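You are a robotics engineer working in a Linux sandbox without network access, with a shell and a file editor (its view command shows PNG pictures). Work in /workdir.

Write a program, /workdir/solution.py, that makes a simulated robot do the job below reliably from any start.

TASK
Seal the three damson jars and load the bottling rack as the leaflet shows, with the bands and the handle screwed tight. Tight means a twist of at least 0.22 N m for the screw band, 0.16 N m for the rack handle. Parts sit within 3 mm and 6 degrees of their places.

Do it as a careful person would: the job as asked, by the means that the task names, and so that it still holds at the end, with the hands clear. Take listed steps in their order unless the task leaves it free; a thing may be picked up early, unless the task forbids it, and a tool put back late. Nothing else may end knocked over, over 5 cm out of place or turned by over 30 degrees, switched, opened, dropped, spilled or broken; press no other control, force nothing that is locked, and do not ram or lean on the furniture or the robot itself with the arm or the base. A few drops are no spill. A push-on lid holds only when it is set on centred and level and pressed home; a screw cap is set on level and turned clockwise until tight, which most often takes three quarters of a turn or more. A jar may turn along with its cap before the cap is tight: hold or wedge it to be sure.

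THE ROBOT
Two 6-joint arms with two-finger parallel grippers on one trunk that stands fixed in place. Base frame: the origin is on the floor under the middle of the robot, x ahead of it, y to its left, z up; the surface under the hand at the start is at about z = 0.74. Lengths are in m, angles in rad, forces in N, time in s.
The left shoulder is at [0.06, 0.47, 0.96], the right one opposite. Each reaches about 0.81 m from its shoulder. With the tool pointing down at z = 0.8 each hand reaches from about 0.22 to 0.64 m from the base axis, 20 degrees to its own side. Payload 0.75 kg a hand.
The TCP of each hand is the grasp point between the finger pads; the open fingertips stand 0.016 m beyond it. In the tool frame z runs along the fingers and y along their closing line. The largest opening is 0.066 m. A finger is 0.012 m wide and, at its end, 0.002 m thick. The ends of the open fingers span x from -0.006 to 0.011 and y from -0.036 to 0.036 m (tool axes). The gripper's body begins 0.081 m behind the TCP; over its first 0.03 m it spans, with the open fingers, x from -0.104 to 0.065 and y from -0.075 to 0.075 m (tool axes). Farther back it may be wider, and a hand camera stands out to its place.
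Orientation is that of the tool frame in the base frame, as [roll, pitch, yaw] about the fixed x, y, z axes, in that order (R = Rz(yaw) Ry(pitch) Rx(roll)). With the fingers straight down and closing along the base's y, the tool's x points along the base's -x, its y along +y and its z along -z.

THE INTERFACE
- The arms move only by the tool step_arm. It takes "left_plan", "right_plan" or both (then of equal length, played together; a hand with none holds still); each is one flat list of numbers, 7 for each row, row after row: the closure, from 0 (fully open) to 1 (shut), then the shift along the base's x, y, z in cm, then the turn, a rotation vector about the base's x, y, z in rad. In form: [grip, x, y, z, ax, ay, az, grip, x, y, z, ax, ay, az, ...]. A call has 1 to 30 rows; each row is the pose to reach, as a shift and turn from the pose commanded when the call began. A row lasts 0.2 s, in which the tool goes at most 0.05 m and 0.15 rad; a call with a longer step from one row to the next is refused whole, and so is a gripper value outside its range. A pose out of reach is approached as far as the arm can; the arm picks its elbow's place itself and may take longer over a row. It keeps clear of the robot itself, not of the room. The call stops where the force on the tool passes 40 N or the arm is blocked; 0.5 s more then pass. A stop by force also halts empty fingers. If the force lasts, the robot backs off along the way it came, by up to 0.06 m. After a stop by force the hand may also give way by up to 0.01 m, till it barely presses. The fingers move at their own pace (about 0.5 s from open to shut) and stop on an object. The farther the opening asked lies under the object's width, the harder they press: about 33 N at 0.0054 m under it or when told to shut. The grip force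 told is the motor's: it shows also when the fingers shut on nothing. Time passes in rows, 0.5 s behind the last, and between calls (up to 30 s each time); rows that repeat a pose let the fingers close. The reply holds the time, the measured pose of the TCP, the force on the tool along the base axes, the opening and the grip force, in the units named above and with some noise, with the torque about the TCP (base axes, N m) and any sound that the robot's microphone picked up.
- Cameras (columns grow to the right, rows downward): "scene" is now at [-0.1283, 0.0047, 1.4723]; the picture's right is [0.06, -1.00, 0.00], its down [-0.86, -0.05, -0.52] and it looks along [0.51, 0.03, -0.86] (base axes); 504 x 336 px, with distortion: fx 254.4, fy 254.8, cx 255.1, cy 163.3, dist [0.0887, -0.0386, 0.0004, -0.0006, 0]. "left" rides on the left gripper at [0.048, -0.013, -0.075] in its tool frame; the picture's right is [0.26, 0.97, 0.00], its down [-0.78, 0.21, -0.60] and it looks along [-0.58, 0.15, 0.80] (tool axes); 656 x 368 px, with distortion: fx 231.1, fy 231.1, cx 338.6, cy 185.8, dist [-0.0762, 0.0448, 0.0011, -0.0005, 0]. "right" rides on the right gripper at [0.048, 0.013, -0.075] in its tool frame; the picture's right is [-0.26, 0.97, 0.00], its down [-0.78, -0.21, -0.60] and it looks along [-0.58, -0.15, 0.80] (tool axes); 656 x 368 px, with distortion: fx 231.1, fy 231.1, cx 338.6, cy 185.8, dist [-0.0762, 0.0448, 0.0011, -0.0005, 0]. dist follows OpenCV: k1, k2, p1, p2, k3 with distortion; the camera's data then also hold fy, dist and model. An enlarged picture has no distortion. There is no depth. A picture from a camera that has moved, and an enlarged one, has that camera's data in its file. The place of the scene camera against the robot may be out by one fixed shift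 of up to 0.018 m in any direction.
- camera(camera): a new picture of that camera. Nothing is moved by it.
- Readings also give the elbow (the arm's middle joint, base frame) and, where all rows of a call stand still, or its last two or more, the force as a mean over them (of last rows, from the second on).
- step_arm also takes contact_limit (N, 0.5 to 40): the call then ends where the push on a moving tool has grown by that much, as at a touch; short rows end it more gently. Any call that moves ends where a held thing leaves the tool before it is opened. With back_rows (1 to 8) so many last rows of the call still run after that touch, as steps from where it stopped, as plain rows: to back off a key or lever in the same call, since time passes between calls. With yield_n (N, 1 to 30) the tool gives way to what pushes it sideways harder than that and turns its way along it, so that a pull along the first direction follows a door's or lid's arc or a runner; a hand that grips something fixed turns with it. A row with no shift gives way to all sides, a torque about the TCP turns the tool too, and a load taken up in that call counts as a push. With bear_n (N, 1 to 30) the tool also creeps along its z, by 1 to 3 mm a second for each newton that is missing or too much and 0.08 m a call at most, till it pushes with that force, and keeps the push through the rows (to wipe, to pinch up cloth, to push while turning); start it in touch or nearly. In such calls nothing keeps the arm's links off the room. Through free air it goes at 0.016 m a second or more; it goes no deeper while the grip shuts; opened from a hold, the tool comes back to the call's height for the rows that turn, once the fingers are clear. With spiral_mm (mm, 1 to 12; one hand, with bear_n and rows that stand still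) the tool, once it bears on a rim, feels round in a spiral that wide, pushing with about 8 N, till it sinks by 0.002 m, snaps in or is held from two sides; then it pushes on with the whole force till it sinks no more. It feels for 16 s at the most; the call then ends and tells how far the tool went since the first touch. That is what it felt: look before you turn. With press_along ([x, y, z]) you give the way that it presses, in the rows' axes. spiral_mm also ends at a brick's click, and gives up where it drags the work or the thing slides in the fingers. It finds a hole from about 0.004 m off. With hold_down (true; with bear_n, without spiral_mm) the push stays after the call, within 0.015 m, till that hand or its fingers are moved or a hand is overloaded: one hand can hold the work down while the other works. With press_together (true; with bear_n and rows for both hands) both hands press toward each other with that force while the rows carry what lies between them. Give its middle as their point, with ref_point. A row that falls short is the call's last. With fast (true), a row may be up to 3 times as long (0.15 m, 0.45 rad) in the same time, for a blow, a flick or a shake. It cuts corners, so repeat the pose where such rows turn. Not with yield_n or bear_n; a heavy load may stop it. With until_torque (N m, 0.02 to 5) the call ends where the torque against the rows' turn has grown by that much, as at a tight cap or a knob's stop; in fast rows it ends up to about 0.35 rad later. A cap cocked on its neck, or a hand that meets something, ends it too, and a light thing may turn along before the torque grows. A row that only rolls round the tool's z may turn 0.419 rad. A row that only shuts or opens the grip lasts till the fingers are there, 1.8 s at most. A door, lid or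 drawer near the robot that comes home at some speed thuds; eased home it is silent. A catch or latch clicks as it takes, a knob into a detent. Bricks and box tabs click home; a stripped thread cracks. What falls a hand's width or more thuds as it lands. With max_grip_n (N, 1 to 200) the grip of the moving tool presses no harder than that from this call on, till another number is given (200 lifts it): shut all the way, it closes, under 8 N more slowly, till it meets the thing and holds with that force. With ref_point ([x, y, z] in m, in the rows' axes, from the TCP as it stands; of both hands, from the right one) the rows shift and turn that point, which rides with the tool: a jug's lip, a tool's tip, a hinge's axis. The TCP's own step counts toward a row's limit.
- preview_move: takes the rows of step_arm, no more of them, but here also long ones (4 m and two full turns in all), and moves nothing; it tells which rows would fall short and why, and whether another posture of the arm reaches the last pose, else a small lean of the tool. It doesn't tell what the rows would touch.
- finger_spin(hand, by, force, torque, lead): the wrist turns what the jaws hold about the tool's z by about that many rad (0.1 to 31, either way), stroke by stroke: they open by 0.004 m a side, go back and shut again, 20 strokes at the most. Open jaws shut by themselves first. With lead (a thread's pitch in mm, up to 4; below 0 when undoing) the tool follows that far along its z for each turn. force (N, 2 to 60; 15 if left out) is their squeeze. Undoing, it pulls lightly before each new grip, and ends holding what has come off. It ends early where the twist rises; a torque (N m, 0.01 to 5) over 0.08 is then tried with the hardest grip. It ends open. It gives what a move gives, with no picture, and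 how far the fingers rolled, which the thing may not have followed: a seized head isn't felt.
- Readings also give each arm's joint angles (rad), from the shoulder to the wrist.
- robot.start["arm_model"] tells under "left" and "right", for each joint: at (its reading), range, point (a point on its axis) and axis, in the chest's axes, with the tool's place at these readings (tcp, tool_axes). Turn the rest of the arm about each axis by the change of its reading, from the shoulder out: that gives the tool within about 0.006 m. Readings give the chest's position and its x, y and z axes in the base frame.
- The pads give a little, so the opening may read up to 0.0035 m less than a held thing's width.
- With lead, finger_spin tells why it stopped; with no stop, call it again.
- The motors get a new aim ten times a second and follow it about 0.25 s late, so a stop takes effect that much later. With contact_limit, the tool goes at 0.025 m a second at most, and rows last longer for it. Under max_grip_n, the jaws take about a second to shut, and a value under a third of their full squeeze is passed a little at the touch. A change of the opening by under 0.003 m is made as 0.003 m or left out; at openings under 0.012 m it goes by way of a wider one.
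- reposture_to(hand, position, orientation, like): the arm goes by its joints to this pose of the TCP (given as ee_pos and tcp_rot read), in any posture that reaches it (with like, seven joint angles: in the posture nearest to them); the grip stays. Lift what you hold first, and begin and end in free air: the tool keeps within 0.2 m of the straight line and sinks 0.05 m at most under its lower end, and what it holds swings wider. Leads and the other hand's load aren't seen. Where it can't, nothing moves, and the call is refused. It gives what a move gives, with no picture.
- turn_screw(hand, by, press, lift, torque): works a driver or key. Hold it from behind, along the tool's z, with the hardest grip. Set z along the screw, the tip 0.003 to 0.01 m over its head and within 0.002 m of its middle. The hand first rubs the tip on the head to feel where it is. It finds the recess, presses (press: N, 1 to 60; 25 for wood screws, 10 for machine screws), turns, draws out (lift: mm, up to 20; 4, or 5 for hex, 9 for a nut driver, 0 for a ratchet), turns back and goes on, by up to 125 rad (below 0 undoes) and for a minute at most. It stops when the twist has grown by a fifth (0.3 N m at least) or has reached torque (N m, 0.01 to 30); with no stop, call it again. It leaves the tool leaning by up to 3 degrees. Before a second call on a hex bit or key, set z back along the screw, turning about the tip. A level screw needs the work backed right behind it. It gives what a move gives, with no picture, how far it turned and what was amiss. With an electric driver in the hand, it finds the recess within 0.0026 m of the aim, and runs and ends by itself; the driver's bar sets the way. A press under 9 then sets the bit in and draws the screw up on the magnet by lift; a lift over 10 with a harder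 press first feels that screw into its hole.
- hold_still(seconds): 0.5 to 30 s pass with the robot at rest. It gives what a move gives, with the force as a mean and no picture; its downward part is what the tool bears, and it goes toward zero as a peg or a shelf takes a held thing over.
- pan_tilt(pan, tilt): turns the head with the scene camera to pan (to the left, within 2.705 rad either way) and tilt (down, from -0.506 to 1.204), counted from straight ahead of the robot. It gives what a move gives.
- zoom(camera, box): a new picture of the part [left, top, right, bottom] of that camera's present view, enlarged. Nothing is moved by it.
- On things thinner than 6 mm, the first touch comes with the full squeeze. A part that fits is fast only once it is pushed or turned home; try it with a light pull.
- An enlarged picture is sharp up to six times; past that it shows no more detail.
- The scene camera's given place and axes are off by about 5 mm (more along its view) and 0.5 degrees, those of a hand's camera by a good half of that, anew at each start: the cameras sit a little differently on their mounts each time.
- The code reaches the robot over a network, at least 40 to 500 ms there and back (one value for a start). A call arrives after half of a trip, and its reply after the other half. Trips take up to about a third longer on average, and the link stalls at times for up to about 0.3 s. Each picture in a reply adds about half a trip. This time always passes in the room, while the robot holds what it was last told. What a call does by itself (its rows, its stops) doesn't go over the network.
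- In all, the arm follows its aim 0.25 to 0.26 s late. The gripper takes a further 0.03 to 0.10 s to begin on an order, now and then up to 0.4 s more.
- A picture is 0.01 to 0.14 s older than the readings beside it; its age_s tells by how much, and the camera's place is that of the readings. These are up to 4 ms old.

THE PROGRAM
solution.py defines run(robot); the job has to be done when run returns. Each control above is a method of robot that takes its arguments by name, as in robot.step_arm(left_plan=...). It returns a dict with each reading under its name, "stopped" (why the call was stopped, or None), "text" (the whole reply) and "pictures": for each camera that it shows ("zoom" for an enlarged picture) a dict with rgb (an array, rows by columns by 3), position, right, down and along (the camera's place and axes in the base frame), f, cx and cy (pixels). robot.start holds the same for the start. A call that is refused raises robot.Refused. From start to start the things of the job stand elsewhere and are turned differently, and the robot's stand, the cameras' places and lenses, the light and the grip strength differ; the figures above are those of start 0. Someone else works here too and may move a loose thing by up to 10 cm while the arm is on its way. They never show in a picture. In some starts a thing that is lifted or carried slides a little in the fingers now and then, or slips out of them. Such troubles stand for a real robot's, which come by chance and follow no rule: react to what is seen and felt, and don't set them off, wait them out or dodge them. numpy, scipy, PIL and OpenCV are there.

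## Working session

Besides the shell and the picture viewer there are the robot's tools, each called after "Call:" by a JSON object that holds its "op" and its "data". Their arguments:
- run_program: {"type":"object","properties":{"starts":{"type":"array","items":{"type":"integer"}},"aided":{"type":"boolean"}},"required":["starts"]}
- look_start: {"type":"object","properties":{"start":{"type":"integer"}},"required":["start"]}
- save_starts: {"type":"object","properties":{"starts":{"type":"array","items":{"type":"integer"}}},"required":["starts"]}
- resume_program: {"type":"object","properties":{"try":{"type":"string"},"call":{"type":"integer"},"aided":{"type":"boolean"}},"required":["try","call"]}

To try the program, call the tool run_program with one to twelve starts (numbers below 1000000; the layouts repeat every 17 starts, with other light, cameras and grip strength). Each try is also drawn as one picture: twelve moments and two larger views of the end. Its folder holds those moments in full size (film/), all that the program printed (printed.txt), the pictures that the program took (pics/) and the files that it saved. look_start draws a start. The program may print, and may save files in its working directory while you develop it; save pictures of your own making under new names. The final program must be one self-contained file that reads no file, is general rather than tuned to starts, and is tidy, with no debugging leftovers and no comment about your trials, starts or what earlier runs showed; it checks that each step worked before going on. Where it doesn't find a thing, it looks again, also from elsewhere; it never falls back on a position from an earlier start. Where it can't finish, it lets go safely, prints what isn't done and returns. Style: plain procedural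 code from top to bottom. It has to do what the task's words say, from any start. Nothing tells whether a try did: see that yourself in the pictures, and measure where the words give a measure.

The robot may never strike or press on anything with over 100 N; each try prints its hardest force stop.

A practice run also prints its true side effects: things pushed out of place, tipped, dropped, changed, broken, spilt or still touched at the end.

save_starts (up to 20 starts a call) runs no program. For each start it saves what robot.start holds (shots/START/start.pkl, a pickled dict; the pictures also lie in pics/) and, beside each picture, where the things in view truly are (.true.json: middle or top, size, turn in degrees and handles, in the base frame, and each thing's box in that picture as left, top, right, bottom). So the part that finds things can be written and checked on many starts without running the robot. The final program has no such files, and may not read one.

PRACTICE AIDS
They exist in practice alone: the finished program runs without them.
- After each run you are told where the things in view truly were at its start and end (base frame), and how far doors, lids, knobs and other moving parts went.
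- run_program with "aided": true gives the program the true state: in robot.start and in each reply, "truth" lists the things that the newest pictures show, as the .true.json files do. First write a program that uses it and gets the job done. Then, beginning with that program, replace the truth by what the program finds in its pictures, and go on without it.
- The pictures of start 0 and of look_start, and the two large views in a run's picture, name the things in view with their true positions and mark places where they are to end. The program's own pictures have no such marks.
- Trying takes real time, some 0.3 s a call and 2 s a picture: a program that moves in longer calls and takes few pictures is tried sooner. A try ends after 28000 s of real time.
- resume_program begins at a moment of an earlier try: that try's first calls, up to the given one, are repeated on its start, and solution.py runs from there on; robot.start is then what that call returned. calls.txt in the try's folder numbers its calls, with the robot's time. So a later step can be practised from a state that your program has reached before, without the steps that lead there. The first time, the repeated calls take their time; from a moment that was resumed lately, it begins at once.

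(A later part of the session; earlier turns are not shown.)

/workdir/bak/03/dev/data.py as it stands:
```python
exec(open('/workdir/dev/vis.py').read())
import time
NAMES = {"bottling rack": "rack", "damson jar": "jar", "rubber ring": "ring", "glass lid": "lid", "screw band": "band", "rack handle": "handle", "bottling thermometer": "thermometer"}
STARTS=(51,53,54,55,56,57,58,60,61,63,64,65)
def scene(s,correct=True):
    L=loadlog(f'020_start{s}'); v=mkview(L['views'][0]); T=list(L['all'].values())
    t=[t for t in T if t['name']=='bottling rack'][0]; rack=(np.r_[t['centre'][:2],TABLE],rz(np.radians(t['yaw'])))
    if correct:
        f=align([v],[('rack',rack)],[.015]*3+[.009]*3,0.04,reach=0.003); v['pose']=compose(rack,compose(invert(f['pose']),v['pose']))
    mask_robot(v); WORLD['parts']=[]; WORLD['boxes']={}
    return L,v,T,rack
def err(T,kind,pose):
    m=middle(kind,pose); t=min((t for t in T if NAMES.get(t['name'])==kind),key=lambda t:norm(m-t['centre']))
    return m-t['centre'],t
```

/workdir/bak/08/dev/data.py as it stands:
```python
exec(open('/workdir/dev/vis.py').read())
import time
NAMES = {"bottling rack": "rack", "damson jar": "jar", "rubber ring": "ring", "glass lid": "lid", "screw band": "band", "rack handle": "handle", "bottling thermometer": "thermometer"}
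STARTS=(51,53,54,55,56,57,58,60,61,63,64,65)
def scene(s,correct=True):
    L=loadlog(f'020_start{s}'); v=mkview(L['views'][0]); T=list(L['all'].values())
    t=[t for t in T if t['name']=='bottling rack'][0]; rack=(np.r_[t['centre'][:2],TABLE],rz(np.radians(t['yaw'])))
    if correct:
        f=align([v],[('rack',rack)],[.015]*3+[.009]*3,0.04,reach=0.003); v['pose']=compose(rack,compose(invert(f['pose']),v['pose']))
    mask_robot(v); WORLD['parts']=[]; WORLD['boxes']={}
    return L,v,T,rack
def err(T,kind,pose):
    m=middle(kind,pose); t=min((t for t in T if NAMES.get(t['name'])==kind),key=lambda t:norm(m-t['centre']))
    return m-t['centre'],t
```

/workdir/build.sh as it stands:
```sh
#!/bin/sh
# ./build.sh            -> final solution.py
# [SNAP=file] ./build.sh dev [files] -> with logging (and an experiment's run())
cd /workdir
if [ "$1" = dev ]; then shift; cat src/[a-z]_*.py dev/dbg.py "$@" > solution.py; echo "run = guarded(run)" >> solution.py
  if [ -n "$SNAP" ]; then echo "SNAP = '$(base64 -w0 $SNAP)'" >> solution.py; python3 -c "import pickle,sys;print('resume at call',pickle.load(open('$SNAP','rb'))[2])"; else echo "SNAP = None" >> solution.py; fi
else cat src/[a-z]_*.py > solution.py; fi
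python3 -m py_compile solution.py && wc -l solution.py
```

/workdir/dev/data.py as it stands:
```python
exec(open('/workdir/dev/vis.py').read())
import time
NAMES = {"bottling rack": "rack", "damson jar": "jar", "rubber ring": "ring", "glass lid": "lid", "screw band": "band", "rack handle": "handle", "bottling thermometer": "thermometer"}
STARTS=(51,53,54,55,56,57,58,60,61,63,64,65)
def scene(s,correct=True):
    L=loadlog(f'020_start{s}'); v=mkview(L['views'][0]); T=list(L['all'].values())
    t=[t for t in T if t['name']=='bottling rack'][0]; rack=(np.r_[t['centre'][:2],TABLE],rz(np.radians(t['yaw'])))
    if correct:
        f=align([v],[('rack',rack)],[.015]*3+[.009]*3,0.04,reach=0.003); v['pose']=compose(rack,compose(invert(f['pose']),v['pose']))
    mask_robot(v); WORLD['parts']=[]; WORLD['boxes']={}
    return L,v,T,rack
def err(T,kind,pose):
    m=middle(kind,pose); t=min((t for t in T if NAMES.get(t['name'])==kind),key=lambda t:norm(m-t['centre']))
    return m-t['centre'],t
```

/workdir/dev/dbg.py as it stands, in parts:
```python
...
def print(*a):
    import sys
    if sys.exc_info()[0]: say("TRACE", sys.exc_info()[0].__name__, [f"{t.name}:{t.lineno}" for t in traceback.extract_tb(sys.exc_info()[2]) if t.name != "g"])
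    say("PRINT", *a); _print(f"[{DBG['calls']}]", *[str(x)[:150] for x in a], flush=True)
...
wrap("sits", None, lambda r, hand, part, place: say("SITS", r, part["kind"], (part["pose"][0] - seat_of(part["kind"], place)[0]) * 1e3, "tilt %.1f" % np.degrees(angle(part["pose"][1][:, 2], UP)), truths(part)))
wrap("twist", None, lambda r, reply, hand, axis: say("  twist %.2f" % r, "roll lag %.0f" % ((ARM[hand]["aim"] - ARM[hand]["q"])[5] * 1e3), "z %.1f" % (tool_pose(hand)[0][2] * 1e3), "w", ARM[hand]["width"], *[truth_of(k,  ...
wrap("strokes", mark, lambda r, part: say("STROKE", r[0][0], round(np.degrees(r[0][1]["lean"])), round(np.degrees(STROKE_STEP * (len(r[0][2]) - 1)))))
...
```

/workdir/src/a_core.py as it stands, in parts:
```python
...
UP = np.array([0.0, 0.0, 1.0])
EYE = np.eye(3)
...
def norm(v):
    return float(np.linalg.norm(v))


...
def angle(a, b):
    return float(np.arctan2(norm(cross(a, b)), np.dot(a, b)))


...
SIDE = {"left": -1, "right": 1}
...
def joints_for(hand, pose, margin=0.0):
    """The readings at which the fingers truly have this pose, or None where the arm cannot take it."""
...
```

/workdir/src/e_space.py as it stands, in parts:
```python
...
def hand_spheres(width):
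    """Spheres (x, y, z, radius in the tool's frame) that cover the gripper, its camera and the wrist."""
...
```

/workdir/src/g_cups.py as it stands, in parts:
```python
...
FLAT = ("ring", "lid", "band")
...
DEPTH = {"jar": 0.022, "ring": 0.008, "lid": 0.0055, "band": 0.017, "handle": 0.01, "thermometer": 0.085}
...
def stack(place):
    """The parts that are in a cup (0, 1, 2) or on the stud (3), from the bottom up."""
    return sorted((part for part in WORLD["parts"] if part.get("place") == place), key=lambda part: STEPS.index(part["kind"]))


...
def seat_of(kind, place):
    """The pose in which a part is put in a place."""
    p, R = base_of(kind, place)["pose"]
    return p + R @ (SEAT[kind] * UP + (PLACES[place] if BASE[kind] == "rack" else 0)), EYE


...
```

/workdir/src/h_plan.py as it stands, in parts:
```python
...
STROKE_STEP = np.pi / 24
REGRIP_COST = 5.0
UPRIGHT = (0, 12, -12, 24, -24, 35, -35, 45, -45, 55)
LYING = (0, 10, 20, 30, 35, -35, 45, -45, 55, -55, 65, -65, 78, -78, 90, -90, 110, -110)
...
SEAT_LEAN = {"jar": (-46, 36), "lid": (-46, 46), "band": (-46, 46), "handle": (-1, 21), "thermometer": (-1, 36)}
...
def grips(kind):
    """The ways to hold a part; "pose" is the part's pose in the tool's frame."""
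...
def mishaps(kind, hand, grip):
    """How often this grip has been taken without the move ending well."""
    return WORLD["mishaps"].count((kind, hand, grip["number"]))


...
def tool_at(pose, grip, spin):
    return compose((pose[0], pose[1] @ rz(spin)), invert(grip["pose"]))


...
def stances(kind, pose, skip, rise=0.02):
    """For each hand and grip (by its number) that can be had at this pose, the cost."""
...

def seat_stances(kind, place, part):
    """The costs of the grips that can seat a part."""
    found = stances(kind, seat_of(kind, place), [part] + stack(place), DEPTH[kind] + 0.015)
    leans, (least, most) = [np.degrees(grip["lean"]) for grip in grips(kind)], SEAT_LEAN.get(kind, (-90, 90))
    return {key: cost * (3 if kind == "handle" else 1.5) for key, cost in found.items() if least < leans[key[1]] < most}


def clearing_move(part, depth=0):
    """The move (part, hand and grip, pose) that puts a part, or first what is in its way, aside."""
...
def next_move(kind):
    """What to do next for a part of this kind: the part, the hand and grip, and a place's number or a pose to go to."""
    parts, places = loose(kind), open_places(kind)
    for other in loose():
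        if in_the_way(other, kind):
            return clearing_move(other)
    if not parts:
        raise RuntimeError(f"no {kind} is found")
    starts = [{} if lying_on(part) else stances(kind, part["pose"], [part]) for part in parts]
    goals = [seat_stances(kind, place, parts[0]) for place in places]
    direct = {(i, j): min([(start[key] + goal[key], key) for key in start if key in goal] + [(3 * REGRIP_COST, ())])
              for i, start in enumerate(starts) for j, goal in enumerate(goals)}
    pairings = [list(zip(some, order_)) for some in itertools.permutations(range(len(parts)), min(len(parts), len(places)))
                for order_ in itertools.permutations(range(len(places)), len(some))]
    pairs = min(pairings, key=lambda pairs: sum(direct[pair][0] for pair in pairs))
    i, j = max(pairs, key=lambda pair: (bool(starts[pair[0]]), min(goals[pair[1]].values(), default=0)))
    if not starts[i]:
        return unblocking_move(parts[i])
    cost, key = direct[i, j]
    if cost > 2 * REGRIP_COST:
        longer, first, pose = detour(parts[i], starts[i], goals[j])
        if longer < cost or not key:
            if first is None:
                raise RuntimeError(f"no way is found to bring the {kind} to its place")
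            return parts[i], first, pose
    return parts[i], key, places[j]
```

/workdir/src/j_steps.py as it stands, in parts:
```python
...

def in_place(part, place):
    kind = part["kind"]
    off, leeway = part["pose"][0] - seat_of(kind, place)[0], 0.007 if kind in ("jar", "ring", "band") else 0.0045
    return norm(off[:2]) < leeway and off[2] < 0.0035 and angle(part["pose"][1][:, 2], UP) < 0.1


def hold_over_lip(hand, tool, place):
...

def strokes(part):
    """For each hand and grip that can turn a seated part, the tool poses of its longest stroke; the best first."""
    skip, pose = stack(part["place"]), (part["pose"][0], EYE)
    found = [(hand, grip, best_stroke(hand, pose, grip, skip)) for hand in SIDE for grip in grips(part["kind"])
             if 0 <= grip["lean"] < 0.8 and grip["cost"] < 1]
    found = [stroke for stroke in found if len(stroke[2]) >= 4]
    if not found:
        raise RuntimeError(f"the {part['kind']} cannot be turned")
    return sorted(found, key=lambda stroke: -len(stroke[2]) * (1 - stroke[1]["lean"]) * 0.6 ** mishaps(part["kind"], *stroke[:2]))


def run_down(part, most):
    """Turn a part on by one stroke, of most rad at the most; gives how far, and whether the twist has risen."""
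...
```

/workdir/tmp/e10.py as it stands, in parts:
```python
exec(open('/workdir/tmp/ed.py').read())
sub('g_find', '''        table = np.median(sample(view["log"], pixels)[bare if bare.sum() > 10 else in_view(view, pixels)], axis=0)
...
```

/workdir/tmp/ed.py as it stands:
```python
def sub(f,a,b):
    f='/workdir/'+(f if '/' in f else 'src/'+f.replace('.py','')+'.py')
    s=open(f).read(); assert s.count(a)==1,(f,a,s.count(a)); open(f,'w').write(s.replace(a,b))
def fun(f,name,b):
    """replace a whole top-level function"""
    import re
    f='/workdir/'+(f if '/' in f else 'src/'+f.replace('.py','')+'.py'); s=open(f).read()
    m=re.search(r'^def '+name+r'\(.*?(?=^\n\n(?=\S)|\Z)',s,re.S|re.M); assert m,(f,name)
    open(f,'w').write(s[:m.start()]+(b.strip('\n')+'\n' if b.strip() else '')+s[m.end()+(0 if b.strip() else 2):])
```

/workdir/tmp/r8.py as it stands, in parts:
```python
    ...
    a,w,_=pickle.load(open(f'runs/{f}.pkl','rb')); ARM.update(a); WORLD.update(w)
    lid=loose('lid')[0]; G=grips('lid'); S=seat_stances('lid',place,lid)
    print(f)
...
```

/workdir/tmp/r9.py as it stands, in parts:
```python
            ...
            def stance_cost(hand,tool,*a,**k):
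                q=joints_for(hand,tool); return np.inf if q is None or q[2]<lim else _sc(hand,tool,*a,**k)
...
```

```bash
cd /workdir && cat > tmp/e11.py <<'EOF'
exec(open('/workdir/tmp/ed.py').read())
fun('j_steps', 'in_place', '''
def in_place(part, place):
    """Whether a part is level and down in its seat, where the seat itself centres it."""
    off = part["pose"][0] - seat_of(part["kind"], place)[0]
    return norm(off[:2]) < 0.007 and off[2] < 0.0035 and angle(part["pose"][1][:, 2], UP) < 0.09
''')
fun('h_plan', 'best_stroke', '''
def best_stroke(hand, pose, grip, skip, bend):
    """Tool poses, a step apart, along the longest clockwise turn of a part by this grip, the elbow keeping this bend."""
    spheres, run, best = hand_spheres(grip["opening"]), [], []
    tools = [tool_at(pose, grip, -i * STROKE_STEP) for i in range(round(2 * np.pi / STROKE_STEP))]
    free = [stance_cost(hand, tool, spheres, skip, 3.0) < np.inf and joints_for(hand, tool)[2] > bend for tool in tools]
    for tool, usable in zip(2 * tools, 2 * free):
        if not usable or run and np.abs(joints_for(hand, tool) - joints_for(hand, run[-1])).max() > 3 * STROKE_STEP:
            run = []
        run = run + [tool] if usable else []
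        best = max(best, run, key=len)
    return best
''')
fun('j_steps', 'strokes', '''
def strokes(part):
    """For each hand and grip that can turn a seated part, the tool poses of its longest stroke; the best first."""
    kind, skip, pose = part["kind"], stack(part["place"]), (part["pose"][0], EYE)
    for bend, least in ((STEADY_BEND, 7), (0.0, 4)):
        found = [(hand, grip, best_stroke(hand, pose, grip, skip, bend)) for hand in SIDE for grip in grips(kind)
                 if 0 <= grip["lean"] < 0.8 and grip["cost"] < 1]
        found = [stroke for stroke in found if len(stroke[2]) >= least]
        if found:
            return sorted(found, key=lambda one: -len(one[2]) * (1 - one[1]["lean"]) * 0.6 ** mishaps(kind, *one[:2]))
    raise RuntimeError(f"the {kind} cannot be turned")
''')
sub('h_plan', 'REGRIP_COST = 5.0\n', 'STEADY_BEND = 0.62  # with its elbow straighter than this (rad), an arm jumps by millimetres\nREGRIP_COST = 5.0\n')
fun('h_plan', 'seat_stances', '''
def seat_stances(kind, place, part):
    """The costs of the grips that can seat a part; one that leans far lets the part swing when it touches."""
    found = stances(kind, seat_of(kind, place), [part] + stack(place), DEPTH[kind] + 0.015)
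    leans, (least, most) = [np.degrees(grip["lean"]) for grip in grips(kind)], SEAT_LEAN.get(kind, (-90, 90))
    return {key: cost * (3 if kind == "handle" else 2) + 6 * (kind in FLAT and abs(leans[key[1]]) > 40)
            for key, cost in found.items() if least < leans[key[1]] < most}
''')
sub('h_plan', '''    if cost > 2 * REGRIP_COST:''', '''    if cost > 1.5 * REGRIP_COST:''')
sub('h_plan', '''[(3 * REGRIP_COST, ())]''', '''[(4 * REGRIP_COST, ())]''')
EOF
python3 tmp/e11.py; cat tmp/w2.py | head -40; cat tmp/par.sh
```

```text
# plan all moves offline
exec(open('/workdir/dev/data.py').read())
W=pickle.load(open(f'tmp/worlds{sys.argv[1]}.pkl','rb'))
for l,b in W.items():
    if len(sys.argv)>2 and str(l) not in sys.argv[2].split(','): continue
    a,w=pickle.loads(b); ARM.update(a); WORLD.clear(); WORLD.update(w,mishaps=[]); out=f"L{l}:"; t0=time.time()
    try:
        for kind in ("jar","ring","lid","band","handle","thermometer"):
            for n in range(9):
                if not open_places(kind): break
                part,(hand,g),goal=next_move(kind); k=part['kind']; G=grips(k)[g]; out+=f" {k[:2]}{hand[0].upper()}{np.degrees(G['lean']):.0f}"+('s' if G['cost']>=1 else '')
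                if k=='jar':
                    out+='[%.1f'%(1e3*shoulder_load(hand,joints_for(hand,best_stance(hand,part['pose'],G,[part])[1]),2.7))+(' %.1f]'%(1e3*shoulder_load(hand,joints_for(hand,best_stance(hand,seat_of(k,goal),G,[part],0.037)[1]),2.7)) if isinstance(goal,int) else ']')
                if isinstance(goal,int):
                    part.update(pose=seat_of(k,goal),place=goal,done=True); out+=f">{goal}"
                else: part['pose']=goal; out+=f">({goal[0][0]:.2f},{goal[0][1]:.2f},t{np.degrees(angle(goal[1][:,2],UP)):.0f})"
    except RuntimeError as e: out+=' FAIL '+str(e)
    print(out,f"{time.time()-t0:.0f}s",flush=True)
export OMP_NUM_THREADS=1; f=$1; shift; (python3 $f 0 "$@" > tmp/o0 2>&1 & python3 $f 1 "$@" > tmp/o1 2>&1; wait); cat tmp/o0 tmp/o1
python3 -c "
import cv2,numpy as np
a,b=cv2.imread('tmp/p0.png'),cv2.imread('tmp/p1.png'); w=max(a.shape[1],b.shape[1]); cv2.imwrite('tmp/a.png',np.vstack([np.pad(x,((0,0),(0,w-x.shape[1]),(0,0))) for x in (a,b)]))"
```

```bash
cd /workdir && python3 - <<'EOF'
exec(open('/workdir/tmp/ed.py').read())
sub('h_plan', '''6 * (kind in FLAT and abs''', '''6 * (kind in ("lid", "band") and abs''')
sub('h_plan', '''one that leans far lets the part swing when it touches''', '''one that leans far lets a lid or band swing when it touches''')
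EOF
timeout 1500 sh tmp/par.sh tmp/w2.py 2>&1 | sed 's/\[[0-9. ]*\]//g' | cut -c1-330
```

```text
L0: jaL24>0 jaR24>2 jaL0>1 riR24>0 riR12>2 riR24>1 liR12>2 liR24>1 thR78>(0.32,-0.12,t78) liR24>0 baL24>0 baL12>2 baL0>1 haR45>(0.31,-0.22,t0) haR20>3 thR78>(0.33,-0.17,t78) thR35>3 66s
L3: thL136s>(0.46,0.37,t90) jaL35>0 jaL24>2 jaL12>1 riR12>(0.39,-0.04,t0) riL24>0 riR24>2 riR45>1 liL35>0 liR24>2 liR12>(0.39,-0.04,t0) liL24>1 baL24>0 baL24>2 baL12>1 haR45>(0.39,-0.06,t0) haL20>3 thL90>(0.49,0.53,t78) thL35>3 63s
L5: jaL24>2 jaL0>1 jaL0>0 riR35>2 riR24>1 riR45>0 liL24>2 liR24>1 liL12>0 baL12>2 baL0>1 baL0>0 haR55>(0.39,-0.06,t0) haL20>3 thR70s>(0.35,-0.31,t78) thR35>3 50s
L7: jaL24>1 jaL12>2 jaL0>0 riR35>1 riL24>2 riR35>0 liR35>1 liL24>2 liR35>0 baL24>1 baL12>2 baL0>0 haR90s>(0.33,-0.01,t88) haR55>(0.33,-0.02,t0) haL10>3 thR65>(0.33,-0.17,t78) thL35>3 48s
L10: jaL12>0 jaL0>2 jaL0>1 riL12>0 riR24>2 riL35>1 liR35>0 liR24>2 liL12>1 baL12>0 baL0>2 baL0>1 haR55>(0.45,0.00,t0) haL20>3 thL65>(0.47,0.35,t78) thL35>3 46s
L13: jaL35>0 jaL12>1 jaL35>2 riR12>0 riR24>1 riR0>2 liR24>0 liR35>1 liR0>2 baL35>0 baL12>1 baL45>(0.41,0.22,t0) baL24>2 haR-110>(0.42,-0.22,t88) haR-65>(0.33,-0.22,t0) haR10>3 thR70s>(0.35,-0.17,t78) thR35>3 56s
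L2: jaL-45>1 jaL12>2 jaL0>0 riR24>1 riR45>2 riR35>0 liR24>1 liR12>(0.37,-0.06,t0) liL24>2 liR35>0 baL24>1 baL12>2 baL0>0 haR110s>(0.41,-0.21,t88) haR45>(0.37,-0.06,t0) haL20>3 thL128s>(0.49,0.37,t78) thL35>3 50s
L4: jaL0>0 jaL0>2 jaL0>1 riL12>0 riR12>2 haL-65>(0.51,0.15,t88) riR35>1 liR35>0 liR12>2 liL12>1 baL0>0 baL0>2 baL0>1 haL55>(0.37,0.32,t0) haL0>3 thL110>(0.49,0.35,t78) thL35>3 62s
L6: jaL35>0 jaL24>2 jaL0>1 riR12>2 riR24>1 thR78>(0.60,-0.06,t90) riR35>0 liR35>0 liR12>2 liR24>1 baL24>0 baL12>2 baL0>1 haR55>(0.29,0.14,t0) haL10>3 thR-78>(0.33,-0.07,t78) thR35>3 64s
L9: jaL35>0 jaL35>2 jaL12>1 riR35>0 riR12>2 riR35>1 liR35>0 liR12>2 liR35>1 baL24>0 baL24>2 baL12>1 haR90s>(0.35,-0.33,t88) haR55>(0.35,-0.24,t0) haR20>3 thR128s>(0.40,-0.29,t78) thR35>3 44s
L12: jaL35>0 jaL12>1 jaR24>2 riR0>1 riR0>2 haR90>(0.60,-0.16,t88) thR65>(0.24,0.17,t78) riR0>0 liR12>0 liR12>1 liR0>2 baL35>0 baL12>1 baR12>2 haR-65>(0.27,-0.26,t0) haR10>3 thL78>(0.36,0.17,t78) thL35>3 86s
L14: baL45>(0.35,0.18,t0) jaL35>0 jaL35>2 jaL12>1 riR35>0 riR12>2 riR35>1 liR12>2 liR35>1 haR-90>(0.35,-0.11,t88) liR35>0 baL24>0 baL24>2 baL12>1 haR45>(0.35,0.14,t0) haL20>3 thR128s>(0.35,-0.21,t78) thR35>3 51s
```

```bash
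cd /workdir && ./build.sh dev && mkdir -p bak/09 && cp -r src dev solution.py bak/09/ && awk 'length>130' src/*.py | wc -l; rm -f runs/03[0-5]_*/log.pkl
```

```text
2551 solution.py
0
```

Call:
{"op": "run_program", "data": {"starts": [184,173,172,183,170,176,182,174], "aided": true}}

```text
start 184: the program ran to its end; ended at 3428 s after 1699 calls; force stops 0; side effects: none; picture: runs/040_start184/film.png
truly, at the start (base frame, m): bottling rack middle [0.466, 0.039, 0.757], turned -83.0 degrees; damson jar middle [0.312, 0.31, 0.786], turned -163.0 degrees; rubber ring middle [0.511, -0.185, 0.767], turned -85.0 degrees; glass lid middle [0.322, -0.19, 0.745], turned -115.0 degrees; damson jar middle [0.632, 0.32, 0.786], turned 24.0 degrees; rubber ring middle [0.462, -0.274, 0.759], turned -93.0 degrees; glass lid middle [0.575, -0.37, 0.745], turned 40.0 degrees; damson jar middle [0.462, 0.231, 0.786], turned 89.0 degrees; rubber ring middle [0.458, -0.359, 0.759], turned -93.0 degrees; glass lid middle [0.337, -0.322, 0.745], turned -119.0 degrees; bottling thermometer middle [0.533, -0.189, 0.789], turned 29.0 degrees; screw band middle [0.504, 0.53, 0.751], turned -128.0 degrees; screw band middle [0.398, 0.427, 0.751], turned -173.0 degrees; screw band middle [0.648, 0.063, 0.751], turned 153.0 degrees; rack handle middle [0.316, -0.296, 0.756], turned -69.0 degrees; ring rest middle [0.462, -0.274, 0.749], turned -93.0 degrees
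truly, at the end (base frame, m): bottling rack middle [0.467, 0.038, 0.757], turned -83.0 degrees; damson jar middle [0.532, 0.046, 0.79], turned 136.0 degrees; glass lid middle [0.427, 0.09, 0.836], turned 172.0 degrees; damson jar middle [0.442, -0.022, 0.79], turned 160.0 degrees; glass lid middle [0.442, -0.022, 0.836], turned -112.0 degrees; damson jar middle [0.426, 0.09, 0.79], turned -135.0 degrees; glass lid middle [0.532, 0.046, 0.836], turned -40.0 degrees; bottling thermometer middle [0.466, 0.039, 0.859], turned -18.0 degrees; screw band middle [0.426, 0.09, 0.831], turned 169.0 degrees; screw band middle [0.532, 0.046, 0.831], turned -25.0 degrees; screw band middle [0.442, -0.022, 0.831], turned -126.0 degrees; rack handle middle [0.467, 0.038, 0.828], turned -60.0 degrees; ring rest middle [0.461, -0.274, 0.749], turned -93.0 degrees
[211] Trying again: the jaws have missed the ring.
[1231] Trying again: the handle does not go into its place.
[1623] Trying again: the thermometer is not where it was.
[1699] done jjjHBBBlllrrrt t 3427.7 real 4048 cpu 234 pictures 229

start 173: the program ran to its end; ended at 2501 s after 1125 calls; force stops 0; side effects: none; picture: runs/040_start173/film.png
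truly, at the start (base frame, m): bottling rack middle [0.497, 0.093, 0.757], turned -91.0 degrees; damson jar middle [0.426, 0.261, 0.786], turned 64.0 degrees; rubber ring middle [0.499, -0.113, 0.759], turned -81.0 degrees; glass lid middle [0.414, -0.112, 0.745], turned -163.0 degrees; damson jar middle [0.616, 0.269, 0.786], turned 88.0 degrees; rubber ring middle [0.513, -0.197, 0.759], turned -81.0 degrees; glass lid middle [0.372, -0.206, 0.745], turned 165.0 degrees; damson jar middle [0.541, 0.559, 0.786], turned -156.0 degrees; rubber ring middle [0.525, -0.283, 0.759], turned -86.0 degrees; glass lid middle [0.359, -0.293, 0.745], turned -27.0 degrees; bottling thermometer middle [0.556, 0.085, 0.793], turned -138.0 degrees; screw band middle [0.394, 0.515, 0.751], turned 92.0 degrees; screw band middle [0.695, 0.484, 0.751], turned 11.0 degrees; screw band middle [0.373, 0.393, 0.751], turned -65.0 degrees; rack handle middle [0.438, -0.334, 0.756], turned 19.0 degrees; ring rest middle [0.513, -0.197, 0.749], turned -81.0 degrees
truly, at the end (base frame, m): bottling rack middle [0.49, 0.095, 0.757], turned -92.0 degrees; damson jar middle [0.46, 0.153, 0.79], turned -143.0 degrees; glass lid middle [0.555, 0.092, 0.836], turned 15.0 degrees; damson jar middle [0.555, 0.093, 0.79], turned -122.0 degrees; glass lid middle [0.46, 0.154, 0.836], turned -103.0 degrees; damson jar middle [0.456, 0.039, 0.79], turned 37.0 degrees; glass lid middle [0.456, 0.04, 0.836], turned 64.0 degrees; bottling thermometer middle [0.49, 0.095, 0.859], turned 14.0 degrees; screw band middle [0.46, 0.153, 0.831], turned -150.0 degrees; screw band middle [0.456, 0.039, 0.831], turned 71.0 degrees; screw band middle [0.555, 0.093, 0.831], turned 100.0 degrees; rack handle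 middle [0.49, 0.095, 0.828], turned -136.0 degrees
[1125] done jjjHBBBlllrrrt t 2500.5 real 3164 cpu 151 pictures 166

start 172: the program ran to its end; ended at 1935 s after 994 calls; force stops 0; side effects: none; picture: runs/040_start172/film.png
truly, at the start (base frame, m): bottling rack middle [0.42, 0.093, 0.757], turned 69.0 degrees; damson jar middle [0.42, 0.501, 0.786], turned -88.0 degrees; rubber ring middle [0.498, -0.141, 0.759], turned -90.0 degrees; glass lid middle [0.403, -0.407, 0.745], turned -18.0 degrees; damson jar middle [0.613, 0.006, 0.786], turned 137.0 degrees; rubber ring middle [0.498, -0.226, 0.759], turned -90.0 degrees; glass lid middle [0.356, -0.185, 0.745], turned 112.0 degrees; damson jar middle [0.402, 0.323, 0.786], turned 2.0 degrees; rubber ring middle [0.498, -0.311, 0.759], turned -90.0 degrees; glass lid middle [0.69, -0.333, 0.745], turned 59.0 degrees; bottling thermometer middle [0.403, -0.117, 0.789], turned 177.0 degrees; screw band middle [0.326, 0.439, 0.751], turned -93.0 degrees; screw band middle [0.669, 0.386, 0.751], turned -111.0 degrees; screw band middle [0.542, 0.313, 0.751], turned -23.0 degrees; rack handle middle [0.431, -0.152, 0.756], turned -28.0 degrees; ring rest middle [0.498, -0.226, 0.749], turned -90.0 degrees
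truly, at the end (base frame, m): bottling rack middle [0.417, 0.095, 0.757], turned 69.0 degrees; damson jar middle [0.354, 0.119, 0.79], turned 38.0 degrees; rubber ring middle [0.467, 0.136, 0.829], turned 64.0 degrees; glass lid middle [0.467, 0.136, 0.836], turned -154.0 degrees; damson jar middle [0.427, 0.03, 0.79], turned -49.0 degrees; rubber ring middle [0.428, 0.03, 0.829], turned 78.0 degrees; glass lid middle [0.428, 0.03, 0.836], turned 4.0 degrees; damson jar middle [0.467, 0.136, 0.79], turned -164.0 degrees; rubber ring middle [0.355, 0.12, 0.829], turned -164.0 degrees; glass lid middle [0.355, 0.12, 0.836], turned -57.0 degrees; bottling thermometer middle [0.416, 0.095, 0.859], turned 78.0 degrees; screw band middle [0.354, 0.119, 0.831], turned -68.0 degrees; screw band middle [0.427, 0.03, 0.831], turned -74.0 degrees; screw band middle [0.467, 0.136, 0.831], turned 35.0 degrees; rack handle middle [0.417, 0.095, 0.828], turned -10.0 degrees; ring rest middle [0.498, -0.226, 0.749], turned -90.0 degrees
[129] Trying again: the left arm was stopped: stopped in row 9 (left hand): the held thing left the tool; the commanded pose is now the measured one.
[994] done jjHBBBlllrrrtj t 1934.6 real 2619 cpu 168 pictures 151

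start 183: the program ran to its end; ended at 2136 s after 1074 calls; force stops 0; side effects: none; picture: runs/040_start183/film.png
truly, at the start (base frame, m): bottling rack middle [0.385, -0.037, 0.757], turned -109.0 degrees; damson jar middle [0.454, 0.173, 0.786], turned -43.0 degrees; rubber ring middle [0.484, -0.277, 0.759], turned -102.0 degrees; glass lid middle [0.73, -0.419, 0.745], turned -94.0 degrees; damson jar middle [0.493, 0.368, 0.786], turned 145.0 degrees; rubber ring middle [0.418, -0.324, 0.765], turned -80.0 degrees; glass lid middle [0.691, -0.328, 0.745], turned -54.0 degrees; damson jar middle [0.405, 0.289, 0.786], turned 91.0 degrees; rubber ring middle [0.449, -0.443, 0.759], turned -102.0 degrees; glass lid middle [0.305, -0.231, 0.745], turned -32.0 degrees; bottling thermometer middle [0.414, -0.284, 0.752], turned 63.0 degrees; screw band middle [0.637, 0.089, 0.751], turned 45.0 degrees; screw band middle [0.353, 0.194, 0.751], turned 34.0 degrees; screw band middle [0.596, -0.002, 0.751], turned 84.0 degrees; rack handle middle [0.611, -0.113, 0.756], turned -178.0 degrees; ring rest middle [0.466, -0.36, 0.749], turned -102.0 degrees
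truly, at the end (base frame, m): bottling rack middle [0.383, -0.042, 0.757], turned -110.0 degrees; damson jar middle [0.371, 0.023, 0.79], turned 127.0 degrees; rubber ring middle [0.332, -0.084, 0.829], turned 90.0 degrees; glass lid middle [0.371, 0.023, 0.836], turned 122.0 degrees; damson jar middle [0.332, -0.084, 0.79], turned -5.0 degrees; rubber ring middle [0.371, 0.023, 0.829], turned -23.0 degrees; glass lid middle [0.444, -0.066, 0.836], turned 123.0 degrees; damson jar middle [0.444, -0.066, 0.79], turned 131.0 degrees; rubber ring middle [0.444, -0.065, 0.829], turned 58.0 degrees; glass lid middle [0.332, -0.084, 0.836], turned 161.0 degrees; bottling thermometer middle [0.383, -0.042, 0.859], turned -173.0 degrees; screw band middle [0.444, -0.066, 0.831], turned 97.0 degrees; screw band middle [0.332, -0.084, 0.831], turned -166.0 degrees; screw band middle [0.371, 0.023, 0.831], turned 98.0 degrees; rack handle middle [0.383, -0.042, 0.828], turned -71.0 degrees; ring rest middle [0.466, -0.36, 0.749], turned -102.0 degrees
[1074] done jjjHBBBlllrrrt t 2135.6 real 2812 cpu 162 pictures 157

start 170: the program ran to its end; ended at 2072 s after 976 calls; force stops 0; side effects: none; picture: runs/040_start170/film.png
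truly, at the start (base frame, m): bottling rack middle [0.381, 0.033, 0.757], turned -87.0 degrees; damson jar middle [0.3, 0.225, 0.786], turned -71.0 degrees; rubber ring middle [0.44, -0.219, 0.759], turned -88.0 degrees; glass lid middle [0.327, -0.197, 0.745], turned 22.0 degrees; damson jar middle [0.549, -0.091, 0.786], turned -31.0 degrees; rubber ring middle [0.444, -0.304, 0.759], turned -88.0 degrees; glass lid middle [0.308, -0.326, 0.745], turned -114.0 degrees; damson jar middle [0.463, 0.206, 0.786], turned 41.0 degrees; rubber ring middle [0.446, -0.389, 0.759], turned -88.0 degrees; glass lid middle [0.637, -0.36, 0.745], turned 142.0 degrees; bottling thermometer middle [0.285, -0.191, 0.757], turned 74.0 degrees; screw band middle [0.449, 0.353, 0.751], turned -97.0 degrees; screw band middle [0.578, 0.274, 0.751], turned 77.0 degrees; screw band middle [0.578, 0.089, 0.751], turned -175.0 degrees; rack handle middle [0.362, -0.271, 0.756], turned 177.0 degrees; ring rest middle [0.443, -0.304, 0.749], turned -88.0 degrees
truly, at the end (base frame, m): bottling rack middle [0.376, 0.037, 0.757], turned -88.0 degrees; damson jar middle [0.341, 0.092, 0.79], turned 84.0 degrees; rubber ring middle [0.346, -0.021, 0.829], turned 77.0 degrees; glass lid middle [0.442, 0.039, 0.836], turned -98.0 degrees; damson jar middle [0.346, -0.022, 0.79], turned 180.0 degrees; rubber ring middle [0.442, 0.039, 0.829], turned 174.0 degrees; glass lid middle [0.345, -0.022, 0.836], turned -9.0 degrees; damson jar middle [0.441, 0.039, 0.79], turned 41.0 degrees; rubber ring middle [0.341, 0.092, 0.829], turned -161.0 degrees; glass lid middle [0.341, 0.092, 0.836], turned -18.0 degrees; bottling thermometer middle [0.375, 0.036, 0.859], turned 130.0 degrees; screw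 band middle [0.341, 0.092, 0.831], turned -67.0 degrees; screw band middle [0.346, -0.022, 0.831], turned 111.0 degrees; screw band middle [0.441, 0.039, 0.831], turned 44.0 degrees; rack handle middle [0.376, 0.037, 0.828], turned 49.0 degrees; ring rest middle [0.443, -0.304, 0.749], turned -88.0 degrees
[258] Trying again: the lid is not where it was.
[976] done jjjHBBBllrrrtl t 2071.4 real 2899 cpu 157 pictures 140

start 176: the program ran to its end; ended at 2098 s after 1071 calls; force stops 0; side effects: none; picture: runs/040_start176/film.png
truly, at the start (base frame, m): bottling rack middle [0.4, 0.04, 0.757], turned -90.0 degrees; damson jar middle [0.383, 0.217, 0.786], turned 174.0 degrees; rubber ring middle [0.425, -0.165, 0.759], turned -90.0 degrees; glass lid middle [0.336, -0.108, 0.745], turned -93.0 degrees; damson jar middle [0.463, 0.194, 0.786], turned -1.0 degrees; rubber ring middle [0.425, -0.25, 0.761], turned -92.0 degrees; glass lid middle [0.317, -0.191, 0.745], turned -154.0 degrees; damson jar middle [0.563, 0.087, 0.786], turned -42.0 degrees; rubber ring middle [0.425, -0.335, 0.759], turned -90.0 degrees; glass lid middle [0.547, -0.373, 0.745], turned -175.0 degrees; bottling thermometer middle [0.429, -0.25, 0.765], turned 104.0 degrees; screw band middle [0.414, 0.381, 0.751], turned 6.0 degrees; screw band middle [0.533, 0.383, 0.751], turned 87.0 degrees; screw band middle [0.248, 0.245, 0.751], turned 0.0 degrees; rack handle middle [0.561, -0.219, 0.768], turned -100.0 degrees; ring rest middle [0.425, -0.25, 0.749], turned -90.0 degrees
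truly, at the end (base frame, m): bottling rack middle [0.396, 0.046, 0.757], turned -90.0 degrees; damson jar middle [0.363, 0.103, 0.79], turned -33.0 degrees; rubber ring middle [0.363, -0.009, 0.829], turned -152.0 degrees; glass lid middle [0.363, 0.103, 0.836], turned -3.0 degrees; damson jar middle [0.461, 0.046, 0.79], turned 107.0 degrees; rubber ring middle [0.46, 0.046, 0.829], turned -169.0 degrees; glass lid middle [0.46, 0.045, 0.836], turned -76.0 degrees; damson jar middle [0.363, -0.009, 0.79], turned -118.0 degrees; rubber ring middle [0.363, 0.103, 0.829], turned -151.0 degrees; glass lid middle [0.363, -0.01, 0.836], turned 171.0 degrees; bottling thermometer middle [0.396, 0.047, 0.859], turned 170.0 degrees; screw band middle [0.363, 0.103, 0.831], turned 33.0 degrees; screw band middle [0.363, -0.009, 0.831], turned -159.0 degrees; screw band middle [0.461, 0.046, 0.831], turned 179.0 degrees; rack handle middle [0.396, 0.046, 0.828], turned -59.0 degrees; ring rest middle [0.425, -0.25, 0.749], turned -90.0 degrees
[101] Trying again: the jar is not where it was.
[1071] done jjHBBBlllrrrtj t 2098.2 real 2942 cpu 188 pictures 155

start 182: the program ran to its end; ended at 1954 s after 1000 calls; force stops 0; side effects: none; picture: runs/040_start182/film.png
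truly, at the start (base frame, m): bottling rack middle [0.341, -0.078, 0.757], turned -91.0 degrees; damson jar middle [0.23, 0.104, 0.786], turned 105.0 degrees; rubber ring middle [0.395, -0.267, 0.759], turned -90.0 degrees; glass lid middle [0.284, -0.242, 0.745], turned 9.0 degrees; damson jar middle [0.24, 0.254, 0.786], turned -120.0 degrees; rubber ring middle [0.393, -0.352, 0.76], turned -87.0 degrees; glass lid middle [0.286, -0.34, 0.745], turned 135.0 degrees; damson jar middle [0.425, 0.352, 0.786], turned 40.0 degrees; rubber ring middle [0.394, -0.437, 0.759], turned -90.0 degrees; glass lid middle [0.233, -0.515, 0.745], turned -170.0 degrees; bottling thermometer middle [0.444, -0.353, 0.762], turned -98.0 degrees; screw band middle [0.527, 0.115, 0.751], turned 43.0 degrees; screw band middle [0.327, 0.397, 0.751], turned -103.0 degrees; screw band middle [0.514, -0.049, 0.751], turned -78.0 degrees; rack handle middle [0.347, -0.366, 0.768], turned -107.0 degrees; ring rest middle [0.394, -0.352, 0.749], turned -90.0 degrees
truly, at the end (base frame, m): bottling rack middle [0.339, -0.08, 0.757], turned -92.0 degrees; damson jar middle [0.305, -0.135, 0.79], turned -51.0 degrees; rubber ring middle [0.305, -0.135, 0.829], turned 70.0 degrees; glass lid middle [0.305, -0.134, 0.836], turned -165.0 degrees; damson jar middle [0.308, -0.023, 0.79], turned -52.0 degrees; rubber ring middle [0.405, -0.082, 0.829], turned 125.0 degrees; glass lid middle [0.404, -0.082, 0.836], turned -137.0 degrees; damson jar middle [0.404, -0.082, 0.79], turned 101.0 degrees; rubber ring middle [0.307, -0.023, 0.829], turned 100.0 degrees; glass lid middle [0.308, -0.024, 0.836], turned 167.0 degrees; bottling thermometer middle [0.339, -0.08, 0.859], turned 69.0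 degrees; screw band middle [0.404, -0.082, 0.831], turned 82.0 degrees; screw band middle [0.308, -0.023, 0.831], turned 155.0 degrees; screw band middle [0.305, -0.135, 0.831], turned -13.0 degrees; rack handle middle [0.339, -0.08, 0.828], turned -12.0 degrees; ring rest middle [0.394, -0.352, 0.749], turned -90.0 degrees
[167] Trying again: the jar is not where it was.
[198] Trying again: the jar is not where it was.
[408] Trying again: the right arm was stopped: out of reach.
[1000] done jjBBBlllrrrtjH t 1954.2 real 2619 cpu 213 pictures 152

start 174: the program ran to its end; ended at 2338 s after 1179 calls; force stops 0; side effects: none; picture: runs/040_start174/film.png
truly, at the start (base frame, m): bottling rack middle [0.308, 0.125, 0.757], turned -89.0 degrees; damson jar middle [0.234, 0.395, 0.786], turned -18.0 degrees; rubber ring middle [0.357, -0.051, 0.759], turned -92.0 degrees; glass lid middle [0.467, 0.032, 0.745], turned -79.0 degrees; damson jar middle [0.535, 0.28, 0.786], turned -166.0 degrees; rubber ring middle [0.354, -0.136, 0.759], turned -92.0 degrees; glass lid middle [0.26, -0.182, 0.745], turned 77.0 degrees; damson jar middle [0.501, 0.438, 0.786], turned 82.0 degrees; rubber ring middle [0.351, -0.221, 0.759], turned -92.0 degrees; glass lid middle [0.342, -0.348, 0.745], turned 8.0 degrees; bottling thermometer middle [0.513, 0.082, 0.753], turned 36.0 degrees; screw band middle [0.423, 0.336, 0.751], turned 137.0 degrees; screw band middle [0.357, 0.501, 0.751], turned -81.0 degrees; screw band middle [0.315, 0.623, 0.751], turned 89.0 degrees; rack handle middle [0.325, -0.164, 0.764], turned 34.0 degrees; leaflet middle [0.702, 0.156, 0.873], turned -93.0 degrees
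truly, at the end (base frame, m): bottling rack middle [0.306, 0.124, 0.757], turned -89.0 degrees; damson jar middle [0.273, 0.18, 0.79], turned 109.0 degrees; rubber ring middle [0.371, 0.125, 0.829], turned 120.0 degrees; glass lid middle [0.274, 0.181, 0.836], turned 62.0 degrees; damson jar middle [0.372, 0.125, 0.79], turned -9.0 degrees; glass lid middle [0.273, 0.068, 0.836], turned 160.0 degrees; damson jar middle [0.273, 0.068, 0.79], turned -163.0 degrees; glass lid middle [0.372, 0.126, 0.836], turned -15.0 degrees; bottling thermometer middle [0.306, 0.124, 0.859], turned -39.0 degrees; screw band middle [0.372, 0.125, 0.831], turned 178.0 degrees; screw band middle [0.273, 0.068, 0.831], turned -93.0 degrees; screw band middle [0.273, 0.18, 0.831], turned 65.0 degrees; rack handle middle [0.306, 0.124, 0.828], turned 125.0 degrees
[1179] done jjjHBBBlllrrrt t 2338.0 real 3222 cpu 177 pictures 168
```

```bash
cd /workdir; cat > tmp/s6.py <<'EOF'
import glob,re,sys
for run in sorted(glob.glob(f'runs/{sys.argv[1]}_start*')):
    seq=None;out=[]
    for l in open(run+'/debug.txt'):
        if 'WRENCH' in l: seq=[]; lean=l.split()[3]
        elif 'gripped' in l and seq is not None: kind=l.split()[2]
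        elif 'twist' in l and seq is not None: seq.append(float(l.split()[2]))
        elif 'TIGHT' in l and seq is not None:
            out.append(f"  {kind[0]}{lean} {l.split()[2][0]} n{len(seq)}: "+' '.join('%d'%round(100*x) for x in seq[:2])+' .. '+' '.join('%d'%round(100*x) for x in seq[2:][-7:])); seq=None
    print(run[5:]); print('\n'.join(out))
EOF
python3 tmp/s6.py 040
```

```text
040_start170
  b0 N n35: 0 6 .. 3 8 15 13 18 28 38
  b0 l n10: 6 1 .. 6 14 13 24 24 30 45
  b0 l n16: 12 15 .. 7 5 14 29 6 32 51
  b0 l n9: -5 -2 .. 8 4 6 22 24 35 48
  h0 l n19: 8 13 .. 20 29 26 30 27 28 34
040_start172
  b0 l n12: 8 6 .. 7 16 30 22 27 27 49
  b0 l n10: 4 2 .. 5 10 12 20 11 17 44
  b0 l n10: 1 6 .. 6 11 11 19 34 37 42
  h0 l n11: 10 10 .. -4 7 14 30 30 22 31
040_start173
  b24 l n8: 5 9 .. 16 17 21 37 34 43
  b12 l n5: 12 13 .. 29 36 52
  b0 l n16: 4 9 .. 2 2 5 13 17 37 48
  h10 l n22: 19 29 .. 25 28 30 17 20 18 35
040_start174
  b0 l n13: 8 7 .. 23 35 22 34 24 38 55
  b0 l n12: 16 14 .. 9 12 14 19 22 37 48
  b0 l n11: 7 11 .. 7 1 5 8 14 39 45
  h0 l n6: 13 21 .. 22 17 21 32
040_start176
  b0 l n12: 9 13 .. 0 2 4 5 19 41 43
  b0 N n35: 2 3 .. 8 5 4 1 0 2 3
  b0 l n9: 1 6 .. 11 15 13 17 16 38 47
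  b0 l n11: 4 5 .. 6 6 20 23 24 35 42
  h0 l n26: 20 30 .. 7 24 30 26 27 23 35
040_start182
  b0 r n4: 18 22 .. 42 52
  b0 r n16: 10 10 .. 13 10 17 30 26 31 43
  b0 r n14: 5 -5 .. 10 8 20 24 19 40 51
  h0 r n6: 20 30 .. 23 30 29 31
040_start183
  b0 r n7: 10 11 .. 22 20 26 35 52
  b12 r n6: 11 13 .. 27 40 42 48
  b0 r n12: 3 5 .. 11 11 15 15 19 34 45
  h0 r n5: 22 23 .. 19 19 31
040_start184
  b24 l n12: -4 4 .. 13 20 18 27 13 28 44
  b24 l n9: 0 1 .. 2 11 14 7 31 42 43
  b0 l n10: 6 1 .. 5 1 7 16 21 28 53
  h10 l n8: 9 12 .. 5 -1 14 28 29 41
```

```bash
cd /workdir && for s in 173 183 170; do echo == $s; awk '/gripped handle/{buf=""; keep=prev} {if(/twist|RAN|WRENCH/){buf=buf"\n"$0}} /RAN/{prev=buf} /TIGHT/{out=keep buf} END{print out}' runs/040_start$s/debug.txt | sed 's/band:[^t]*t[0-9]*//; s/jar:[^t]*t[0-9]*//; s/:\[[^]]*\]//g; s/  */ /g; s/roll lag/lag/; s/ t0//g' | cut -c1-100 | tail -27; done
```

```text
== 173

[1050] twist 0.01 lag -9 z 884.8 w 0.0327 handle y-111 rack y-92
[1051] twist 0.21 lag -14 z 883.3 w 0.0337 handle y-130 rack y-92
[1054] RAN 60 True
[1064] twist 0.19 lag -11 z 887.9 w 0.0333 handle y-130 rack y-92
[1065] twist 0.29 lag -22 z 887.9 w 0.0333 handle y-130 rack y-92
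[1066] twist 0.25 lag -19 z 887.9 w 0.0333 handle y-130 rack y-92
[1067] twist 0.29 lag -16 z 887.8 w 0.0333 handle y-131 rack y-92
[1068] twist 0.21 lag -12 z 887.6 w 0.0333 handle y-131 rack y-92
[1069] twist 0.28 lag -13 z 887.7 w 0.0333 handle y-131 rack y-92
[1070] twist 0.18 lag -11 z 887.6 w 0.0333 handle y-131 rack y-92
[1071] twist 0.19 lag -12 z 887.3 w 0.0333 handle y-131 rack y-92
[1072] twist 0.16 lag -8 z 887.5 w 0.0333 handle y-131 rack y-92
[1073] twist 0.14 lag -9 z 887.4 w 0.033 handle y-131 rack y-92
[1074] twist 0.19 lag -6 z 887.4 w 0.033 handle y-131 rack y-92
[1075] twist 0.03 lag -3 z 887.5 w 0.033 handle y-131 rack y-92
[1076] twist 0.03 lag -0 z 887.4 w 0.0327 handle y-131 rack y-92
[1077] twist 0.00 lag 2 z 887.3 w 0.0327 handle y-131 rack y-92
[1078] twist 0.06 lag -3 z 887.2 w 0.0323 handle y-131 rack y-92
[1079] twist 0.25 lag -10 z 887.2 w 0.0323 handle y-131 rack y-92
[1080] twist 0.28 lag -16 z 887.2 w 0.0323 handle y-132 rack y-92
[1081] twist 0.30 lag -15 z 887.2 w 0.0323 handle y-133 rack y-92
[1082] twist 0.17 lag -15 z 887.2 w 0.0323 handle y-134 rack y-92
[1083] twist 0.20 lag -16 z 887.3 w 0.0323 handle y-135 rack y-92
[1084] twist 0.18 lag -14 z 886.8 w 0.0323 handle y-136 rack y-92
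[1085] twist 0.35 lag -24 z 886.9 w 0.0323 handle y-136 rack y-92
== 183

[1008] twist 0.05 lag 2 z 886.9 w 0.0328 handle y-7 rack y-110
[1009] twist 0.06 lag 5 z 886.9 w 0.0328 handle y-37 rack y-110
[1010] twist 0.25 lag 18 z 886.5 w 0.0328 handle y-66 rack y-110
[1013] RAN 90 True
[1023] twist 0.22 lag 19 z 885.5 w 0.0324 handle y-66 rack y-110
[1024] twist 0.23 lag 14 z 885.5 w 0.0324 handle y-68 rack y-110
[1025] twist 0.19 lag 15 z 885.6 w 0.0324 handle y-69 rack y-110
[1026] twist 0.19 lag 16 z 885.5 w 0.0324 handle y-70 rack y-110
[1027] twist 0.31 lag 19 z 885.5 w 0.0324 handle y-71 rack y-110
== 170

[899] twist 0.04 lag 0 z 886.5 w 0.0327 handle y128 rack y-87
[900] twist 0.08 lag -2 z 886.4 w 0.0327 handle y98 rack y-87
[901] twist 0.13 lag -6 z 886.2 w 0.0327 handle y69 rack y-87
[904] RAN 90 True
[914] twist 0.08 lag -3 z 887.6 w 0.0323 handle y68 rack y-87
[915] twist 0.13 lag -5 z 887.6 w 0.0323 handle y67 rack y-87
[916] twist 0.14 lag -5 z 887.6 w 0.0323 handle y66 rack y-87
[917] twist 0.12 lag -3 z 887.6 w 0.0323 handle y65 rack y-87
[918] twist 0.18 lag -9 z 887.6 w 0.0323 handle y64 rack y-87
[919] twist 0.15 lag -9 z 887.5 w 0.0323 handle y63 rack y-87
[920] twist 0.19 lag -10 z 887.5 w 0.0323 handle y62 rack y-87
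[921] twist 0.22 lag -11 z 887.5 w 0.0323 handle y61 rack y-87
[922] twist 0.18 lag -9 z 887.7 w 0.0323 handle y59 rack y-87
[923] twist 0.24 lag -15 z 887.7 w 0.0323 handle y58 rack y-87
[924] twist 0.24 lag -10 z 887.7 w 0.0323 handle y57 rack y-87
[925] twist 0.22 lag -11 z 887.7 w 0.0323 handle y56 rack y-87
[926] twist 0.20 lag -12 z 887.7 w 0.0323 handle y55 rack y-87
[927] twist 0.29 lag -13 z 887.6 w 0.0323 handle y54 rack y-87
[928] twist 0.26 lag -14 z 887.6 w 0.0323 handle y53 rack y-87
[929] twist 0.30 lag -13 z 887.5 w 0.0323 handle y52 rack y-87
[930] twist 0.27 lag -14 z 887.5 w 0.0323 handle y51 rack y-87
[931] twist 0.28 lag -17 z 887.4 w 0.0323 handle y50 rack y-87
[932] twist 0.34 lag -17 z 887.4 w 0.0323 handle y49 rack y-87
```

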